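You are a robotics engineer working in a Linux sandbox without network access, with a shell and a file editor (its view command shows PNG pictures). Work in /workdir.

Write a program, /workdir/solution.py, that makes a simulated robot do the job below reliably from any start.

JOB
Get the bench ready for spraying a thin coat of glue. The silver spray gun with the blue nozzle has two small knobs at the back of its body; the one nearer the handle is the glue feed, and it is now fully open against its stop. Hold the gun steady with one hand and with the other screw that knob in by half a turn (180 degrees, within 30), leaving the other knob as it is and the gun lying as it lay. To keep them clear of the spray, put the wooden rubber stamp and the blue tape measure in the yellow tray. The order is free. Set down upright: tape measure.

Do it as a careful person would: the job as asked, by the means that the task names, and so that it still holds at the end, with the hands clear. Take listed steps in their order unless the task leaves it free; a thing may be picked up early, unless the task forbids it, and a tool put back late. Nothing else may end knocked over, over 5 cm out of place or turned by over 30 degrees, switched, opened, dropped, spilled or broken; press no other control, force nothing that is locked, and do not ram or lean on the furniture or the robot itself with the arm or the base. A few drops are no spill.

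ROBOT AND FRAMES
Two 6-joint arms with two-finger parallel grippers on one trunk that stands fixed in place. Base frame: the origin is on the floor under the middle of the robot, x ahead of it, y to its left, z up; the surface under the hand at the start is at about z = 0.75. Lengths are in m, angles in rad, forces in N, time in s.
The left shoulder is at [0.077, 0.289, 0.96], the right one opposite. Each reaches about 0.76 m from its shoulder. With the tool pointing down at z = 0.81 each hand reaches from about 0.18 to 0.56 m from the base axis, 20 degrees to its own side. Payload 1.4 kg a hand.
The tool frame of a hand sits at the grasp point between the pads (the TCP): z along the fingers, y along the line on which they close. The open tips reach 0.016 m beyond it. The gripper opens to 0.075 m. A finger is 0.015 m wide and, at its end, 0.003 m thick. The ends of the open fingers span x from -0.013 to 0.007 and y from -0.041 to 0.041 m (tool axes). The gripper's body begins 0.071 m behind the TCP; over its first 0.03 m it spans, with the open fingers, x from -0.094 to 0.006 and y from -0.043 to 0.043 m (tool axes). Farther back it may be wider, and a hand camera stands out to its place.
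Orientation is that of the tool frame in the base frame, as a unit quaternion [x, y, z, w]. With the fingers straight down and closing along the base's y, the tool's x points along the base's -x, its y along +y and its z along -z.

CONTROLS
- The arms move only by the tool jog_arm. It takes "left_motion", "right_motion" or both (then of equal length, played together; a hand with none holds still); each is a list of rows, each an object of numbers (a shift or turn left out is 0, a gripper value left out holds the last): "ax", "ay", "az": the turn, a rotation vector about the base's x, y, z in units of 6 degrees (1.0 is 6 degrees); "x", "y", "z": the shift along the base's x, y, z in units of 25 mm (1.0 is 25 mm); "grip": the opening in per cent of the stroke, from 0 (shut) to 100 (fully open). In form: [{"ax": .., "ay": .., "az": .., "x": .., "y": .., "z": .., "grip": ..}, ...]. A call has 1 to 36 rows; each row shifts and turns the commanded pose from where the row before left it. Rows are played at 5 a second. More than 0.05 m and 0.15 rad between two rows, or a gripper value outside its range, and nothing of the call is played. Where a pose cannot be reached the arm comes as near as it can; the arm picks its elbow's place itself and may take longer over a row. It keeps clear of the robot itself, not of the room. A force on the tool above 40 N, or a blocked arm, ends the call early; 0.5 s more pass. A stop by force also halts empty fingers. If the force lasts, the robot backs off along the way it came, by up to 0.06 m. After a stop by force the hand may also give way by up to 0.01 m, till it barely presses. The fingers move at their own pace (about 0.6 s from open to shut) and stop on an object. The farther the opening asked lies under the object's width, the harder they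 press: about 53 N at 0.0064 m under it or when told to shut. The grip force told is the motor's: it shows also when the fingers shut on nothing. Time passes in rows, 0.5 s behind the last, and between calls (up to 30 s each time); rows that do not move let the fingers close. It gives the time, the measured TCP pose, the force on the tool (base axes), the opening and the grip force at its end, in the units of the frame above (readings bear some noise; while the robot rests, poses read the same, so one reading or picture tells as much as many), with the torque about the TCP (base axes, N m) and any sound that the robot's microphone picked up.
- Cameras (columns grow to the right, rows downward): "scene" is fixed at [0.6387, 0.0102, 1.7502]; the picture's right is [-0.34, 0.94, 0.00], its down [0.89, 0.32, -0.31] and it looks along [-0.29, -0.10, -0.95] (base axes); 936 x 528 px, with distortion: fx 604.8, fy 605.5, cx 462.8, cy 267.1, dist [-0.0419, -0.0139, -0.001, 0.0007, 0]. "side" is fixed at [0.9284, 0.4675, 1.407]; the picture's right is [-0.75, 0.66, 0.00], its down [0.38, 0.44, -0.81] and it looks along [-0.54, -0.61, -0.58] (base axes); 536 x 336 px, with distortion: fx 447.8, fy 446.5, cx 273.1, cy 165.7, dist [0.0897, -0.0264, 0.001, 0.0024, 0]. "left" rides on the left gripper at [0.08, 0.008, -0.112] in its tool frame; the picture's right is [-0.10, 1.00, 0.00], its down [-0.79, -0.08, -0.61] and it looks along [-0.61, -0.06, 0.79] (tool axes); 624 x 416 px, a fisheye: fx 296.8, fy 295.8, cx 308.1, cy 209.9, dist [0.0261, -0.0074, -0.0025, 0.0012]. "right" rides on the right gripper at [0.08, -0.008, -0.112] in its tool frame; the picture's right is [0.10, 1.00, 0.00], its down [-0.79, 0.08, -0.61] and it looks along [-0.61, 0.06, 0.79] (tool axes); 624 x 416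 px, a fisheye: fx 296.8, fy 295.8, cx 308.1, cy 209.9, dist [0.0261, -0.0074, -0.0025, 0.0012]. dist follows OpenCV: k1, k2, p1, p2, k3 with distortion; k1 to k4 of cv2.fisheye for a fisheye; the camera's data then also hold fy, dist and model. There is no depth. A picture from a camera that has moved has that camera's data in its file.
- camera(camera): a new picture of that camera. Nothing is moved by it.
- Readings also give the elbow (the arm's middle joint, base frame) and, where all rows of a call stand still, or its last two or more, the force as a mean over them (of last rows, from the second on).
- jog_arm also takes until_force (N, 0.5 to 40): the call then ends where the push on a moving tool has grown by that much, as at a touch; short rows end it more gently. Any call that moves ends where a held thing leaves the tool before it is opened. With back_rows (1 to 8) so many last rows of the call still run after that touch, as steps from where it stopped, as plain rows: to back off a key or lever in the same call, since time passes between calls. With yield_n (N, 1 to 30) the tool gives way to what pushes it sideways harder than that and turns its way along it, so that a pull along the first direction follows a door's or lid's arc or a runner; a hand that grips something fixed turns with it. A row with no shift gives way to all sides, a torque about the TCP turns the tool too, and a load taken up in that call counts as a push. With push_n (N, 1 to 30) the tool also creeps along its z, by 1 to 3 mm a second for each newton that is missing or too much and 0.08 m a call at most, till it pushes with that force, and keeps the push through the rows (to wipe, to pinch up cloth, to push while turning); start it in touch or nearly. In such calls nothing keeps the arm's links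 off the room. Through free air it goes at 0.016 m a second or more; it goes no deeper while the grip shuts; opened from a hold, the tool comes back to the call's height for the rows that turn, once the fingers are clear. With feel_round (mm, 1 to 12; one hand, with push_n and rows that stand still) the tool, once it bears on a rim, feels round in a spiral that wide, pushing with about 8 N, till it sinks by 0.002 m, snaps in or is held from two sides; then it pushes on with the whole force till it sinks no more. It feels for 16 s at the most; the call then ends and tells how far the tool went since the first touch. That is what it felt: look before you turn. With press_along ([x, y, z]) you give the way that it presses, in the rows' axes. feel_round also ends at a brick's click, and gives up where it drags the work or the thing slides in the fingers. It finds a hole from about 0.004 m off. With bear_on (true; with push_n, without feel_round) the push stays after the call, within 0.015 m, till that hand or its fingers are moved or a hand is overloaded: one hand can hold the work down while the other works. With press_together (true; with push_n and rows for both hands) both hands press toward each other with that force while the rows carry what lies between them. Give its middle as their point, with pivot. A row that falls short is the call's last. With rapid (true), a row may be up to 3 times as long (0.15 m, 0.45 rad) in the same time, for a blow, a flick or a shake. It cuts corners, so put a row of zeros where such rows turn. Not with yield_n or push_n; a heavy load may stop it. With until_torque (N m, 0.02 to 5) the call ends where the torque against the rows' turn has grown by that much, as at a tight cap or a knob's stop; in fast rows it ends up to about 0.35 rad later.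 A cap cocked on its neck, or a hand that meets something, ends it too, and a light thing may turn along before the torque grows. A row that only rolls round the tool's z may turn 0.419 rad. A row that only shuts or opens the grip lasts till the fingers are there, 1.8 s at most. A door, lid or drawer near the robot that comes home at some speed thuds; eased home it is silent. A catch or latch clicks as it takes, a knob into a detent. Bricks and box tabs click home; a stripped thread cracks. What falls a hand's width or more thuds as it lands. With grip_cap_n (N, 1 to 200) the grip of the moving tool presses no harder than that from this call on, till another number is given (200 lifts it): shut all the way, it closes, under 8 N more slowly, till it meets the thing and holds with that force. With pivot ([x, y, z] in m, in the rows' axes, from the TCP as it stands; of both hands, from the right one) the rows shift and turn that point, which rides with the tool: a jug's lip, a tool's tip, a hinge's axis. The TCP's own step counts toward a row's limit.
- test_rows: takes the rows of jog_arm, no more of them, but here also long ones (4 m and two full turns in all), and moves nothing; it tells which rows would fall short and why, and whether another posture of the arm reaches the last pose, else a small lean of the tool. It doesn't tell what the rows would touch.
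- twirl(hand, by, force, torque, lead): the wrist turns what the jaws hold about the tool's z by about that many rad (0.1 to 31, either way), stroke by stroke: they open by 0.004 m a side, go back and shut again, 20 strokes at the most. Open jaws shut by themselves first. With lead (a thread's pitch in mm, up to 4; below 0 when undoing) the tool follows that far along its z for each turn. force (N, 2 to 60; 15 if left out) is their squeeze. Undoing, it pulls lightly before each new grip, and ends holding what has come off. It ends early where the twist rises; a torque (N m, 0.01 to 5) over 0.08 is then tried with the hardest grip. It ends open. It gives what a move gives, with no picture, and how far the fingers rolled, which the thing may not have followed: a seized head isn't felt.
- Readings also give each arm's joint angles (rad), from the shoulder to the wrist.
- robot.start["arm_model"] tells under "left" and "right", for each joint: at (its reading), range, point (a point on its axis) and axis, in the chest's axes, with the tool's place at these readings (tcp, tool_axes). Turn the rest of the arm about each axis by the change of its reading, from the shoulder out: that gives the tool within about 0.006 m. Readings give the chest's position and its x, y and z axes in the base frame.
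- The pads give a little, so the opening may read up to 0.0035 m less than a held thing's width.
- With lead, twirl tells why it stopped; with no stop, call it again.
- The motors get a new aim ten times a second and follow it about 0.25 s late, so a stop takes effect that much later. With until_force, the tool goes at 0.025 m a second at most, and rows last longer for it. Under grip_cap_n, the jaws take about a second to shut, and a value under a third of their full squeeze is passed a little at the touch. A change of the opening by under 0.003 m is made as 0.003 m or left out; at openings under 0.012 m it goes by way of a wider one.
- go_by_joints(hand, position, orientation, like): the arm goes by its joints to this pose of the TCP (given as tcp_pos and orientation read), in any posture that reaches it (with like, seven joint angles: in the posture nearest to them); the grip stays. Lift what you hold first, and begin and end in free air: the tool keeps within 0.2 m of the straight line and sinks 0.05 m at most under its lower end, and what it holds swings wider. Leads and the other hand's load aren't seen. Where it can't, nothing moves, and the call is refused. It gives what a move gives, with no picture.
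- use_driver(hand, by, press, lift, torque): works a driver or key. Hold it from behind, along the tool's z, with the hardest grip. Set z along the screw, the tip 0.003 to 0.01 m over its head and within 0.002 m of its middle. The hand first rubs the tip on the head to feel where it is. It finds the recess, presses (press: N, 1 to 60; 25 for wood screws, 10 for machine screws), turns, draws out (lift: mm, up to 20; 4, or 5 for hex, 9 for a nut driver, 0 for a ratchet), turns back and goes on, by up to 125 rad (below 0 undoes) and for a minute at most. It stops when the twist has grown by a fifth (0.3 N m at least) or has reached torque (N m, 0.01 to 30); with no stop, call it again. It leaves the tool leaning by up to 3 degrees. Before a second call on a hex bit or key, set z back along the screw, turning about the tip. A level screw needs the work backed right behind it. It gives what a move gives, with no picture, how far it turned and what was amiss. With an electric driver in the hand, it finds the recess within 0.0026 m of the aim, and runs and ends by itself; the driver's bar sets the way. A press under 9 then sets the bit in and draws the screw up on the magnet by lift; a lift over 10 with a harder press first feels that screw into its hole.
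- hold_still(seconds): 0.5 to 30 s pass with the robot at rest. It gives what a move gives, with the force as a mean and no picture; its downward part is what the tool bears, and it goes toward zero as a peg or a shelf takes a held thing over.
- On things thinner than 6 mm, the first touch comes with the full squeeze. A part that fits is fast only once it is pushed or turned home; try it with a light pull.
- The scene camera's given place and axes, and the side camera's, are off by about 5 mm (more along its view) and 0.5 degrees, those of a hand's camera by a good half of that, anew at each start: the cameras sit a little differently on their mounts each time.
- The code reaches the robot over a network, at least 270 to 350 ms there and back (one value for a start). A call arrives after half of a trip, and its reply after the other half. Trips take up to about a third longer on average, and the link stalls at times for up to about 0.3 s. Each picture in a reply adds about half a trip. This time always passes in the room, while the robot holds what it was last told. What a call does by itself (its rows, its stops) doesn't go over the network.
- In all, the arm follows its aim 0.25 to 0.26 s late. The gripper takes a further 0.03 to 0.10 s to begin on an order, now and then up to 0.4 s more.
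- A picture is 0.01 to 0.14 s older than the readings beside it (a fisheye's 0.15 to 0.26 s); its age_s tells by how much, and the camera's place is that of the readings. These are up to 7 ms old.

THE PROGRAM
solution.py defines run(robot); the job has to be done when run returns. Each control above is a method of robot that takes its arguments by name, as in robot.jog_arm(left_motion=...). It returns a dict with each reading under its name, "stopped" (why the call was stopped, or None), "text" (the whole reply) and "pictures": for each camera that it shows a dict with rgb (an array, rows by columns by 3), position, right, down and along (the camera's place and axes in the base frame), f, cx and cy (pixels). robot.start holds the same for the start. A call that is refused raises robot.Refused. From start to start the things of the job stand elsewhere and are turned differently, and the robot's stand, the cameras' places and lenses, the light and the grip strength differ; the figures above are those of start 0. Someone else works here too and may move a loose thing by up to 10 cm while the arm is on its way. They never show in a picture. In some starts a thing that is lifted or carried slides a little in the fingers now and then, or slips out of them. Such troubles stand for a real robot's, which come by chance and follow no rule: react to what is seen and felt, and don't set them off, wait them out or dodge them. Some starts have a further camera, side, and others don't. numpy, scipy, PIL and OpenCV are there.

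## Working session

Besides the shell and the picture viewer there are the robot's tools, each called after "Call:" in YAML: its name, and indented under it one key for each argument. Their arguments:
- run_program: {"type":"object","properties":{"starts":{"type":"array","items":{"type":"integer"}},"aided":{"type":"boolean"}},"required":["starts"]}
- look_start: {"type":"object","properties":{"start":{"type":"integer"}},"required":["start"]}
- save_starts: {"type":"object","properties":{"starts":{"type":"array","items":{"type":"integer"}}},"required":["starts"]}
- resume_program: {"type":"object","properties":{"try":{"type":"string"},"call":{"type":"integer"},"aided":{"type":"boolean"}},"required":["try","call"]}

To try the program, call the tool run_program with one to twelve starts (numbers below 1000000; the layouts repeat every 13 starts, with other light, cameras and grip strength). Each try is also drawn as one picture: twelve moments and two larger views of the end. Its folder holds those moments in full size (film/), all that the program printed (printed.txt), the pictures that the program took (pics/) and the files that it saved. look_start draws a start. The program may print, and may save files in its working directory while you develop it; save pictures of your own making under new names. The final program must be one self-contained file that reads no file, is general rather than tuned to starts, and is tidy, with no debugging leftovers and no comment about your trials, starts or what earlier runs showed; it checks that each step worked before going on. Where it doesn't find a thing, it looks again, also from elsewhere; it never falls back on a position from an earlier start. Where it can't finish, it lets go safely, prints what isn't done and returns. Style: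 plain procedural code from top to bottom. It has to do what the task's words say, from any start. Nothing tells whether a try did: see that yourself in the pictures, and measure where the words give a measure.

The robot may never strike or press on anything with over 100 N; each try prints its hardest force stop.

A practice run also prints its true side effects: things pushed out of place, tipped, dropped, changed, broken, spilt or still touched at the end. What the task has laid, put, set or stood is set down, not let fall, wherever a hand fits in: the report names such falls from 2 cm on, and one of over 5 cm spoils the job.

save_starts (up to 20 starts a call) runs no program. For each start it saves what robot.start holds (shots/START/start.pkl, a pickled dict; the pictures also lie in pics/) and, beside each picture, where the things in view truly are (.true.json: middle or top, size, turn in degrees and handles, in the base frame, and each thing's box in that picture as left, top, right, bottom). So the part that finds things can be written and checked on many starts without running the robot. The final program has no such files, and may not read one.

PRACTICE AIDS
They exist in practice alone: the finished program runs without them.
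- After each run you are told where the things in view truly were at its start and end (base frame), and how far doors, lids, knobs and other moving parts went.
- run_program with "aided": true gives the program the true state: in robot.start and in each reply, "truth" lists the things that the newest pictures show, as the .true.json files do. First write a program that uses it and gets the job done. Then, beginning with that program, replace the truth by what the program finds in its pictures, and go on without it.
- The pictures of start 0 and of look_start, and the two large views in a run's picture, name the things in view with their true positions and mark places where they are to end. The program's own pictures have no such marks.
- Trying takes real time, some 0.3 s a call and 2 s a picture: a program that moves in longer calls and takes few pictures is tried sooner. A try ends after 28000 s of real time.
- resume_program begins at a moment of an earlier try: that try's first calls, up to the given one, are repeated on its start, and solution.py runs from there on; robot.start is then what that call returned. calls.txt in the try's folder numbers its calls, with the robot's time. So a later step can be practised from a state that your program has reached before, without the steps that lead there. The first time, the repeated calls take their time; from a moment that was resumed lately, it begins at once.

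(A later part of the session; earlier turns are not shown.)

```bash
cd /workdir; ls; wc -l src/*.py dev.py; cat src/a_geom.py src/b_shapes.py
```

```text
F.json
P.json
an1.py
an2.py
c1.py
c2.py
c3.py
dev.py
f1.py
f10.py
f11.py
f2.py
f3.py
f4.py
f5.py
f6.py
f7.py
f8.py
f9.py
fit0.py
g1.py
g10.py
g11.py
g12.py
g13.py
g14.py
g2.py
g3.py
g4.py
g5.py
g6.py
g7.py
g8.py
g9.py
geo.py
h1.py
h2.py
h3.py
h4.py
h5.py
head0.py
ik1.py
k1.py
k2.py
k3.py
k4.py
kin.py
lib.py
out.txt
ov.py
p1.py
pics
plot.py
runs
s2.py
sheet.py
shots
show.py
solution.py
solution_017.py
src
start0
t1.py
t2.py
t3.py
t4.py
t5.py
t6.py
truth.py
v
views.pkl
views2.pkl
x1.py
x2.py
x3.py
x4.py
x5.py
x6.py
  149 src/a_geom.py
  164 src/b_shapes.py
  115 src/c_fit.py
  205 src/d_motion.py
  152 src/e_find.py
  251 src/f_stow.py
   96 src/f_turn.py
  188 src/g_knob.py
   26 src/h_run.py
  102 dev.py
 1448 total
from collections import defaultdict
from itertools import product
from types import SimpleNamespace

import cv2
import numpy as np
from scipy.ndimage import binary_fill_holes
from scipy.spatial import ConvexHull
from scipy.spatial.transform import Rotation

MM = 0.001
BENCH = 0.75
HANDS = ("left", "right")
X, Y, Z = np.eye(3)


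class Unfinished(Exception):
    """A step that cannot be carried through."""


# ---------------------------------------------------------------------- poses
# A pose is a 4 x 4 matrix.

def turn(axis, degrees):
    return cv2.Rodrigues(np.radians(degrees) * np.asarray(axis, float))[0]


def pose(position=(0, 0, 0), rotation=np.eye(3)):
    result = np.eye(4)
    result[:3, :3], result[:3, 3] = rotation, position
    return result


def invert(frame):
    return np.linalg.inv(frame)


def place(frame, points):
    return np.asarray(points) @ frame[:3, :3].T + frame[:3, 3]


def length(vectors):
    return np.linalg.norm(vectors, axis=-1)


def difference(to, start):
    """The shift and the rotation vector, in base axes, that lead from one pose to another."""
    spin = Rotation.from_matrix(to[:3, :3] @ start[:3, :3].T).as_rotvec()
    return np.r_[to[:3, 3] - start[:3, 3], spin]


def advance(start, step):
    return pose(start[:3, 3] + step[:3], Rotation.from_rotvec(step[3:]).as_matrix() @ start[:3, :3])


def between(start, end, share):
    return advance(start, share * difference(end, start))


def raised(frame, height):
    return pose(height * Z) @ frame


def heading(frame):
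    return np.degrees(np.arctan2(frame[1, 0], frame[0, 0]))


def wrapped(degrees):
    return (degrees + 180) % 360 - 180


def standing(xy, yaw, z=BENCH):
    return pose([xy[0], xy[1], z], turn(Z, yaw))


def tool(position, yaw=0, pitch=0, roll=0):
    """Fingers down, then pitched ahead, rolled to the right and headed along yaw."""
    return pose(position, turn(Z, yaw) @ turn(X, roll) @ turn(Y, 180 - pitch))


# ---------------------------------------------------------------------- pictures

def camera_pose(cam):
    axes = np.stack([cam["right"], cam["down"], cam["along"]], 1)
    return pose(cam["position"], Rotation.from_matrix(axes).as_matrix())


def project(cam, points):
    offset = np.asarray(points) - cam["position"]
    x, y, z = offset @ cam["right"], offset @ cam["down"], offset @ cam["along"]
    k = cam["dist"]
    if cam["model"] == "fisheye":
        r = np.hypot(x, y) + 1e-12
        angle = np.arctan2(r, z)
        scale = angle * np.polyval([k[3], k[2], k[1], k[0], 1], angle ** 2) / r
        u, v = x * scale, y * scale
    else:
        x, y = np.clip(x / z, -1.3, 1.3), np.clip(y / z, -1.3, 1.3)
        r2 = x * x + y * y
        scale = np.polyval([k[4], k[1], k[0], 1], r2)
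        u = x * scale + 2 * k[2] * x * y + k[3] * (r2 + 2 * x * x)
        v = y * scale + 2 * k[3] * x * y + k[2] * (r2 + 2 * y * y)
    return np.stack([cam["f"] * u + cam["cx"], cam["fy"] * v + cam["cy"]], -1)


def sample(image, pixels):
    pixels = pixels.astype(np.float32)
    return cv2.remap(image, pixels[..., 0], pixels[..., 1], cv2.INTER_LINEAR, borderMode=cv2.BORDER_REPLICATE)


def in_view(cam, pixels, margin=3):
    rows, columns = cam["rgb"].shape[:2]
    u, v = pixels[..., 0], pixels[..., 1]
    inside = (u > margin) & (u < columns - 1 - margin) & (v > margin) & (v < rows - 1 - margin)
    if cam["model"] == "fisheye":
        inside &= np.hypot(u - cam["cx"], v - cam["cy"]) < 0.47 * columns
    return inside


def levels(cam, blur=0.7):
    return np.log(cv2.GaussianBlur(cam["rgb"].astype(np.float32), (0, 0), blur) + 8)


# A shade is a grey picture in which one thing stands out against the bench.

def bluish(cam):
    return levels(cam) @ np.float32([-1, 0, 1])


def yellow(cam):
    return levels(cam) @ np.float32([0, 0.5, -0.5])


def wooden(cam):
    return (levels(cam, 1.1) @ np.float32([[3.6, -3.2, -0.4], [5.6, -6.6, 1.0]]).T).min(-1)


def inky(cam):
    return levels(cam) @ np.float32([-0.9, 0, 0.5])


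def dark(cam):
    return -np.exp(levels(cam)).max(-1) / 250


def shaded(cam, shade):
    if shade not in cam:
        cam[shade] = shade(cam)
    return cam[shade]


# ---------------------------------------------------------------------- shapes
# Measures are in mm. A shape has marks (edges and convex parts whose outlines show
# against the bench in one shade of the picture) and solids (what can hide a mark).

def flat(corners, z):
    return np.array([(x, y, z) for x, y in corners]) * MM


def prism(corners, low, high):
    return np.vstack([flat(corners, low), flat(corners, high)])


def rod(start, end, radius, end_radius=None):
    start, end = np.array(start, float), np.array(end, float)
    axis = (end - start) / length(end - start)
    u = np.cross(axis, Z if abs(axis[2]) < 0.9 else X)
    u /= length(u)
    angles = np.linspace(0, 2 * np.pi, 20, endpoint=False)[:, None]
    ring = np.cos(angles) * u + np.sin(angles) * np.cross(axis, u)
    return np.vstack([start + radius * ring, end + (end_radius or radius) * ring]) * MM


def ball(centre, radius):
    rings = np.linspace(-1.4, 1.4, 11)
    return np.vstack([rod(centre + radius * np.sin(a) * Z, centre + radius * np.sin(b) * Z,
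                          radius * np.cos(a), radius * np.cos(b)) for a, b in zip(rings[:-1], rings[1:])])


def rounded(long, wide, radius):
    """The corners of a rectangle with rounded corners."""
    angles = np.radians(np.arange(4)[:, None] * 90 + [1, 30, 60, 89]).ravel()
    ways = np.c_[np.cos(angles), np.sin(angles)]
    return np.sign(ways) * [long / 2 - radius, wide / 2 - radius] + radius * ways


def faces(points, grow=0.0):
    planes = np.unique(ConvexHull(points).equations.round(6), axis=0)
    return planes - [0, 0, 0, grow]


def edge(points):
    """A line that runs clockwise round what stands out."""
    return SimpleNamespace(points=points, convex=False)


def part(points, sign=1):
    """A convex part that lies above (1) or below (-1) its surroundings in shade."""
    return SimpleNamespace(points=points, convex=True, sign=sign)


def make_shape(shade, marks, solids=(), step=2.5):
    return SimpleNamespace(shade=shade, marks=marks, bodies=solids, solids=[faces(s) for s in solids],
                           step=step * MM, plain=False)


def plain_shape(shade, bodies, step=2.5):
    """A thing of one shade, of which only the silhouette shows."""
    return SimpleNamespace(shade=shade, marks=[part(b) for b in bodies], bodies=bodies,
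                           solids=[faces(b, -0.3 * MM) for b in bodies], step=step * MM, plain=True)


# A finger: place along the tool's z, thickness there, and x of its far edge.
FINGER = [(16, 2.2, -5.9), (12, 3.2, -9.7), (6, 4.2, -15.2), (0, 5.3, -20.0), (-8, 6.6, -24.9),
          (-16, 8.8, -29.8), (-24, 12.3, -34.7), (-34, 16.5, -41.8), (-45, 21.1, -49.6)]
FINGER_NEAR, FINGER_GAP = 6.5, 0.6


def finger_shape(width):
    half, marks = width / MM / 2, []
    for side in (-1, 1):
        outer = [(FINGER_NEAR, side * (half + thick), z) for z, thick, _ in FINGER[::-1]]
        inner = [(x, side * (half + FINGER_GAP), z) for z, _, x in [(16, 0, FINGER_NEAR)] + FINGER]
        marks.append(edge(np.array(outer + inner)[::-side] * MM))
    return make_shape(dark, marks, step=1.5)


def gripper_solids(frame, width):
    """Both fingers and the gripper's body, a little enlarged."""
    half = width / MM / 2
    corners = [(7, 16, 3), (-6, 16, 3), (7, 0, 6), (-21, 0, 6), (7, -60, 27), (-70, -60, 27)]
    solids = [np.array([(x, side * (half + out * thick), z) for x, z, thick in corners for out in (0, 1)]) * MM
              for side in (-1, 1)]
    solids.append(prism([(10, -45), (10, 45), (-94, 45), (-94, -45)], -100, -60))
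    return [faces(place(frame, solid), 2 * MM) for solid in solids]


def gun_shapes():
    """The gun on its side (x along the glue knob's axis, y to the hook, z up), as seen from above and from the hook."""
    body = [(9, -13.4), (9, 30.9), (46.2, 30.9), (67.1, 18.9), (91, 12), (91, -13.4)]
    back = [(10.9, -14.1), (12, -41.9), (-4.4, -80.4), (-16.9, -132)]
    front = [(42.7, -14.8), (36.8, -41.9), (25.1, -80.4), (15.6, -128.5)]
    nozzle = rod((124.8, 0, 0), (135.8, 0, 0), 19)
    knobs = [rod((-20.2, -0.3, 0), (-13.3, -0.2, 0), 9.6), rod((-11.2, 20.5, 0), (-4, 20.1, 0), 9.8)]
    fittings = [part(rod((33.3, 46.9, 0.3), (57.7, 47.7, 0.2), 3)), part(rod((-3.4, -141.9, 0), (-4, -148.6, 0), 7.2), -1),
                part(rod((110, -27.2, -0.8), (110.4, -39, -0.6), 8.9), -1)]
    solids = [prism(body[:4] + [(67.1, -13.4)], -7.8, 7.8), prism(body[3:] + [(67.1, -13.4)], -7.8, 7.8),
              rod((91, 0, 0), (124.8, 0, 0), 12, 14.5), nozzle, *knobs]
    solids += [prism([back[i], back[i + 1], front[i + 1], front[i]], -8.1, 8.1) for i in range(3)]
    above = [edge(flat([(64, -13.4)] + body[:4], 7.8)), edge(flat(front + back[::-1], 8.1)), part(nozzle)]
    aslant = [edge(flat([(9.2, 26), (10.2, 30.9), (46.2, 31)], 7.8)),
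              edge(flat([(-15.5, -126), (-3.4, -80.7), (12.2, -42.3), (10.8, -14.1)], 7.4)),
              edge(flat([(41.2, -19.5), (35.6, -41.6), (25, -80.3), (22.6, -91.4)], 9.3)),
              part(rod((124.8, 0.2, -0.3), (134.2, -2.4, -1.5), 19.6)), *map(part, knobs)]
    return [make_shape(bluish, marks + fittings, solids) for marks in (above, aslant)]


def stamp_shape():
    handle = np.vstack([ball(62.5 * Z, 15.5), rod((0, 0, 35), (0, 0, 36), 7)])
    return plain_shape(wooden, [prism(rounded(62, 28, 3), 3, 21), handle, rod((0, 0, 21), (0, 0, 36), 7)])


def tape_shape(rotation=np.eye(3)):
    """The tape measure upright, or turned on to another face."""
    side = np.vstack([rounded(70, 64, 32), rounded(70, 7, 3) - [0, 28.5]])
    case = np.vstack([prism(side + [0, 32], -14, 14), prism(0.94 * side + [0, 32], -16, 16)])[:, [0, 2, 1]]
    bodies = [(body - 32 * MM * Z) @ rotation.T for body in (case, rod((0, -19.5, 32), (0, 19.5, 32), 26))]
    return plain_shape(inky, [body - np.vstack(bodies)[:, 2].min() * Z for body in bodies])


def tray_shape():
    return plain_shape(yellow, [np.vstack([flat(rounded(194, 134, 14), 1), flat(rounded(200, 140, 14), 40)])], 5)


# ---------------------------------------------------------------------- keeping clear
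# A bulk is a set of boxes, each given by its low and its high corner. An obstacle is a bulk and its pose.

BEAM = prism([(-90, -445), (-90, 445), (175, 445), (175, -445)], 775, 832)  # the part of the stand that bears the arms


def make_bulk(boxes):
    grids = [np.meshgrid(*(np.linspace(a, b, int((b - a) / 0.014) + 2) for a, b in zip(*box))) for box in boxes]
    return SimpleNamespace(boxes=np.array(boxes), points=np.vstack([np.stack(g, -1).reshape(-1, 3) for g in grids]))


def hand_bulk(width):
    """The hand with the fingers this wide open, and the room between them."""
    half = width / MM / 2
    boxes = [((-94, -half - 24, -100), (8, half + 24, -55)), ((8, -22, -130), (96, 22, -97)),
             ((-90, -45, -230), (56, 45, -130))]
    for far, thick, low, high in [(-20, 5, 0, 16), (-35, 12, -24, 0), (-55, 23, -55, -24)]:
        boxes.append(((far, -half - thick, low), (7, half + thick, high)))
    return make_bulk(np.array(boxes) * MM)


def tray_walls():
    corners = [(-98, -68), (98, -68), (98, 68), (-98, 68)]
    walls = [prism([corners[i - 1], corners[i]], 0, 40) for i in range(4)]
    return make_bulk([(wall.min(0) - 1.5 * MM, wall.max(0) + 1.5 * MM) for wall in walls])


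def solids_of(obstacles, grow):
    return [faces(place(where, list(product(*box.T))), grow) for bulk, where in obstacles for box in bulk.boxes]


def gap(bulk, frame, obstacles):
    """The least distance from the bulk in this pose to any of the obstacles."""
    least = 1.0
    for other, where in obstacles:
        points = place(invert(where) @ frame, bulk.points)[:, None]
        beyond = np.maximum(other.boxes[:, 0] - points, points - other.boxes[:, 1])
        least = min(least, length(np.maximum(beyond, 0)).min())
    return least
```

```bash
cd /workdir; cat src/c_fit.py src/d_motion.py
```

```text
# ---------------------------------------------------------------------- fitting a shape to a picture

def hidden(eye, points, solids, slack=0.0):
    ray = points - eye
    result = np.zeros(len(points), bool)
    for planes in solids:
        rate = ray @ planes[:, :3].T
        crossing = -(planes[:, :3] @ eye + planes[:, 3]) / np.where(abs(rate) < 1e-12, 1e-12, rate)
        enter = np.where(rate < 0, crossing, 0).max(1)
        leave = np.minimum(np.where(rate >= 0, crossing, 1).min(1), 1)
        result |= (leave - enter) * length(ray) > slack
    return result


def outline(cam, shape, frame, blockers=()):
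    """Points on the visible marks, with the way across the edge in which the shade rises."""
    points, tangents = [], []
    for mark in shape.marks:
        order = np.arange(len(mark.points))
        if mark.convex:
            pixels = project(cam, place(frame, mark.points)).astype(np.float32)
            order = cv2.convexHull(pixels, returnPoints=False).ravel()
            order = np.r_[order, order[0]][::mark.sign]
        sides = np.diff(mark.points[order], axis=0)
        ends = np.cumsum(length(sides))
        stations = np.arange(shape.step / 2, ends[-1], shape.step)
        side = np.searchsorted(ends, stations)
        tangents.append(sides[side] / length(sides[side])[:, None])
        points.append(mark.points[order[side + 1]] - (ends[side] - stations)[:, None] * tangents[-1])
    points, tangents = np.vstack(points), np.vstack(tangents)
    pixels = project(cam, place(frame, points))
    along = project(cam, place(frame, points + shape.step * tangents)) - pixels
    span = length(along) + 1e-9
    along /= span[:, None]
    eye = place(invert(frame), cam["position"])
    facing = ~hidden(eye, 2 * points - eye if shape.plain else points, shape.solids, 2 * MM)
    seen = facing & in_view(cam, pixels) & ~hidden(cam["position"], place(frame, points), blockers)
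    return SimpleNamespace(points=points[seen], pixels=pixels[seen], along=along[seen],
                           across=along[seen, ::-1] * [-1, 1], weight=np.minimum(span[seen] / 3, 1),
                           share=span[seen].sum() / span[facing].sum())


def edge_offsets(image, marks, reach):
    """How far across each point the picture's edge lies, in pixels, and how strong it is."""
    steps = np.arange(-reach - 1, reach + 1.01, 0.5)
    lines = marks.pixels[:, None] + steps[:, None] * marks.across[:, None]
    profile = np.mean([sample(image, lines + k * marks.along[:, None]) for k in (-1.5, 0, 1.5)], 0)
    rise, steps = profile[:, 4:] - profile[:, :-4], steps[2:-2]
    best = (np.maximum(rise, 0) * np.exp(-(steps / reach) ** 2)).argmax(1)
    strength = rise[np.arange(len(best)), best]
    peak = np.maximum(rise - strength[:, None] / 2, 0) * (abs(steps - steps[best, None]) <= 1.5)
    return (peak * steps).sum(1) / (peak.sum(1) + 1e-9), strength


def refine(cam, shape, frame, spread, blockers=(), reaches=(10, 7, 5, 4, 3, 3), prior=None):
    """Pulls the pose onto the picture's edges; spread says how far it may stray from prior."""
    image = shaded(cam, shape.shade)
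    prior = frame if prior is None else prior
    stiffness = np.diag(1 / np.square(spread))
    for reach in reaches:
        marks = outline(cam, shape, frame, blockers)
        if len(marks.points) < 12:
            return SimpleNamespace(frame=frame, support=0.0, share=0.0)
        offset, strength = edge_offsets(image, marks, reach)
        moved = [project(cam, place(advance(frame, 1e-5 * way), marks.points)) for way in np.eye(6)]
        slope = np.stack([((m - marks.pixels) * marks.across).sum(1) / 1e-5 for m in moved], 1)
        trust = np.clip(strength / 0.12, 0, 1) ** 2 * marks.weight
        step = np.zeros(6)
        for scale in (reach / 2, reach / 3, reach / 4, reach / 4):
            weight = trust / (1 + ((offset - slope @ step) / scale) ** 2) ** 2 / (reach / 3) ** 2
            step = np.linalg.solve(slope.T @ (slope * weight[:, None]) + stiffness,
                                   slope.T @ (weight * offset) - stiffness @ difference(frame, prior))
        frame = advance(frame, step)
    support = trust[abs(offset - slope @ step) < 1.2].sum() / marks.weight.sum()
    return SimpleNamespace(frame=frame, support=support, share=marks.share)


def about_eye(cam, frame, axis, degrees):
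    return pose(cam["position"], turn(axis, degrees)) @ pose(-cam["position"]) @ frame


def variants(cam, frame):
    """The pose turned about the line of sight and shifted along it."""
    ray = frame[:3, 3] - cam["position"]
    return [pose(depth * ray) @ about_eye(cam, frame, ray / length(ray), roll)
            for roll, depth in product((-6, -3, 0, 3, 6), (-0.1, -0.05, 0, 0.05, 0.1))]


def slide(cam, frame, shift, level):
    """The pose that shows so many pixels farther on: moved over the bench if level, else turned about the camera."""
    def moved(a, b):
        if level:
            return pose([a * MM, b * MM, 0]) @ frame
        return about_eye(cam, frame, a * cam["down"] + b * cam["right"], 1)
    rates = project(cam, [moved(1, 0)[:3, 3], moved(0, 1)[:3, 3]]) - project(cam, frame[:3, 3])
    return moved(*np.linalg.solve(rates.T, shift))


def match(cam, image, shape, frames, span, blur, blockers, level=True):
    """Slides each of the poses by up to span pixels to where it agrees best with the image; the best come first."""
    rise_v, rise_u = np.gradient(cv2.GaussianBlur(image, (0, 0), blur))
    rise = np.dstack([rise_u, rise_v])
    rise /= length(rise)[..., None] + 0.02
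    shifts = np.mgrid[-span:span + 1:blur, -span:span + 1:blur].reshape(2, -1).T
    found = []
    for frame in frames:
        marks = outline(cam, shape, frame, blockers)
        if len(marks.points) >= 12:
            pixels = marks.pixels + shifts[:, None]
            agreement = (sample(rise, pixels) * marks.across).sum(-1) * in_view(cam, pixels)
            scores = agreement @ marks.weight / marks.weight.sum() * min(1, marks.share / 0.3)
            found.append((scores.max(), slide(cam, frame, shifts[scores.argmax()], level)))
    return [frame for _, frame in sorted(found, key=lambda pair: -pair[0])]


# ---------------------------------------------------------------------- the arms

OPEN = 0.075
JOINTS = [0, 1, 3, 4, 5, 6]
WRIST = np.array([-0.044, 0, -0.24])  # the wrist's first joint, in the tool frame
FRICTION = np.array([4.5, 16, 4.5, 3.5, 5.5, 4.5]) * 0.001  # how far each joint trails its command, in rad


def make_rig(robot):
    rig = SimpleNamespace(robot=robot, reading=robot.start, arms={}, turned=0.0, upright=True, missed=defaultdict(list))
    chest = pose(robot.start["chest position"], np.array(robot.start["chest axes"]).T)
    for hand in HANDS:
        model = robot.start["arm_model"][hand]
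        axes, points, at, limits = (np.array(model[key])[JOINTS] for key in ("axis", "point", "at", "range"))
        rig.arms[hand] = SimpleNamespace(
            chest=chest, axes=axes / length(axes)[:, None], points=points, at=at, limits=limits,
            tool=pose(model["tcp"], Rotation.from_matrix(np.array(model["tool_axes"]).T).as_matrix()),
            command=tcp(rig, hand), sag=np.zeros(6), fingers=np.eye(4),
            mount=invert(camera_pose(robot.start["pictures"][hand])) @ tcp(rig, hand))
    return rig


def tcp(rig, hand):
    return pose(rig.reading[hand + "_tcp_pos"], Rotation.from_quat(rig.reading[hand + "_orientation"]).as_matrix())


def opening(rig, hand):
    return rig.reading[hand + "_grip_width"]


def forward(arm, angles):
    """The tool's pose at these joint angles, and how each joint moves it."""
    frame, axes, points = arm.chest, [], []
    for axis, point, angle in zip(arm.axes, arm.points, angles - arm.at):
        axes.append(frame[:3, :3] @ axis)
        points.append(place(frame, point))
        rotation = turn(axis, np.degrees(angle))
        frame = frame @ pose(point - rotation @ point, rotation)
    frame = frame @ arm.tool
    return frame, np.c_[np.cross(axes, frame[:3, 3] - points), axes].T


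def inverse(arm, target, angles):
    """Joint angles for a pose, from a posture near it; None where it is out of reach."""
    for _ in range(30):
        frame, rates = forward(arm, angles)
        error = difference(target, frame)
        if length(error) < 2e-5:
            return angles
        step = np.linalg.solve(rates.T @ rates + 1e-5 * np.eye(6), rates.T @ error)
        step *= min(1, 0.4 / abs(step).max())
        angles = np.clip(angles + step, arm.limits[:, 0] + 0.015, arm.limits[:, 1] - 0.015)
    return None


def posture(rig, hand):
    read = np.array(rig.reading[hand + "_joint angles"])[JOINTS]
    exact = inverse(rig.arms[hand], tcp(rig, hand), read)
    return read if exact is None else exact


def stance(rig, hand, target):
    """How a pose stands to the arm: the wrist's bearing, the reach to spare, and the hand's twist."""
    shoulder, upper, elbow, wrist = place(rig.arms[hand].chest, rig.arms[hand].points[:4])
    goal = place(target, WRIST)
    bearing = np.degrees(np.arctan2(goal[1] - shoulder[1], goal[0] - shoulder[0]))
    span = np.hypot(length((goal - shoulder)[:2]) - length((upper - shoulder)[:2]), goal[2] - upper[2])
    twist = wrapped(np.degrees(np.arctan2(-target[0, 1], target[1, 1])) - bearing)
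    return bearing, length(elbow - upper) + length(wrist - elbow) - span, twist


def solve(rig, hand, target):
    bearing = np.radians(stance(rig, hand, target)[0])
    return inverse(rig.arms[hand], target, np.array([-bearing, 0.4, 1.5, 1.2, np.pi / 2, 0]))


def send(rig, hand, rows, **options):
    """Plays the rows; a stop takes the commanded pose back to the measured one."""
    for first in range(0, len(rows), 36):
        rig.reading = rig.robot.jog_arm(**{hand + "_motion": rows[first:first + 36]}, **options)
        if rig.reading["stopped"]:
            rig.arms[hand].command = tcp(rig, hand)
            return False
    return True


def drive(rig, hand, goals, grip=None, push=0.0, **options):
    """Leads the joints through the goals, one a row, ahead of them by their friction and by push."""
    arm = rig.arms[hand]
    last, aims = posture(rig, hand), []
    for goal in goals:
        aims.append(goal + push + FRICTION * np.sign(goal - last) * (abs(goal - last) > 2e-4))
        last = goal
    rows = []
    for aim in aims + [aims[-1], aims[-1], last]:
        command = forward(arm, aim + arm.sag)[0]
        step = difference(command, arm.command)
        parts = int(max(length(step[:3]) / 0.048, length(step[3:]) / 0.145)) + 1
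        row = np.r_[step[:3] / 0.025, np.degrees(step[3:]) / 6] / parts
        rows += [dict(zip(("x", "y", "z", "ax", "ay", "az"), row.tolist())) for _ in range(parts)]
        arm.command = command
    if grip is not None:
        rows[0]["grip"] = percent(grip)
    return send(rig, hand, rows, **options)


def percent(width):
    return float(np.clip(width / OPEN * 100, 0, 100))


def follow(rig, hand, path, count, grip=None, free=False, **options):
    """Runs along path(0..1) in about count rows, easing in and out. Moves in free air show the joints' sag."""
    arm = rig.arms[hand]
    goals, angles = [], posture(rig, hand)
    for share in (1 - np.cos(np.pi * np.arange(1, count + 1) / count)) / 2:
        solved = inverse(arm, path(share), angles)
        if solved is not None:
            angles = solved
            goals.append(angles)
    if solved is None:
        raise Unfinished(f"the {hand} hand cannot reach where it has to go")
    arrived = drive(rig, hand, goals, grip, **options)
    if arrived and free:
        arm.sag = np.clip(arm.sag + 0.3 * np.clip(angles - posture(rig, hand), -0.02, 0.02), -0.025, 0.025)
    return arrived


def move(rig, hand, target, grip=None, speed=0.1, **options):
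    """A straight move; speed is in m/s."""
    start = tcp(rig, hand)
    step = difference(target, start)
    seconds = max(length(step[:3]), 0.3 * length(step[3:])) / speed
    return follow(rig, hand, lambda share: between(start, target, share), int(5 * seconds) + 2, grip, **options)


def arc(rig, hand, start, target):
    """The path on which the joints turn evenly from one pose to another, but with no dip in height."""
    ends = [solve(rig, hand, frame) for frame in (start, target)]
    ends[0] = posture(rig, hand) if ends[0] is None else ends[0]
    if ends[1] is None:
        raise Unfinished(f"the {hand} hand cannot reach where it has to go")

    def path(share):
        frame = forward(rig.arms[hand], ends[0] + share * (ends[1] - ends[0]))[0]
        return raised(frame, start[2, 3] + share * (target[2, 3] - start[2, 3]) - frame[2, 3])
    return path


def swing(rig, hand, target, grip=None, speed=0.2, **options):
    """A long move through free air."""
    step = difference(target, tcp(rig, hand))
    seconds = max(length(step[:3]), 0.25 * length(step[3:])) / speed
    return follow(rig, hand, arc(rig, hand, tcp(rig, hand), target), int(5 * seconds) + 3, grip, **options)


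def park(rig, hand):
    """Takes the open hand up and out to its own side, where it hides nothing."""
    side = 1 if hand == "left" else -1
    rest = tool([0.27, 0.47 * side, 0.98], -40 * side)
    if length(difference(rest, tcp(rig, hand))[:3]) > 0.03:
        swing(rig, hand, rest, OPEN, free=True)


def settle(rig, hand, target, tolerance=MM, tries=3):
    """Nudges the joints until the reading agrees with the target."""
    weights = np.array([1, 1, 1, 0.04, 0.04, 0.04])
    reluctance = np.diag(np.square([0.02, 0.08, 0.04, 0.02, 0.02, 0.01]))
    push = np.zeros(6)
    for _ in range(tries):
        error = difference(target, tcp(rig, hand)) * weights
        if length(error[:3]) < tolerance and length(error[3:]) < 2 * tolerance:
            return
        angles = posture(rig, hand)
        rates = forward(rig.arms[hand], angles)[1] * weights[:, None]
        step = np.linalg.solve(rates.T @ rates + reluctance, rates.T @ error)
        step[abs(step) * length(rates.T) < tolerance / 3] = 0
        if not drive(rig, hand, [angles + step / 2, angles + step], push=push * (push * step > 0)):
            return
        push = np.clip(push + 0.6 * (angles + step - posture(rig, hand)), -0.005, 0.005)


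def set_grip(rig, hand, width, force=200):
    send(rig, hand, [{"grip": percent(width)}, {}, {}], grip_cap_n=force)
    return opening(rig, hand)


def look(rig, camera):
    return rig.robot.camera(camera=camera)["pictures"][camera]


def fingers_pose(rig, hand, cam):
    """Where the fingers are in the frame of the hand camera's data."""
    return camera_pose(cam) @ rig.arms[hand].mount @ rig.arms[hand].fingers


def calibrate(rig, hand, cam):
    """Finds how the hand's camera sits against the open fingers."""
    nominal = camera_pose(cam) @ rig.arms[hand].mount
    found = refine(cam, finger_shape(opening(rig, hand)), nominal, [3 * MM] * 3 + [1e-4] * 3,
                   reaches=(16, 12, 10, 8, 6, 4, 3, 3, 3))
    if found.support > 0.6:
        rig.arms[hand].fingers = invert(nominal) @ found.frame
    return found.support > 0.6
```

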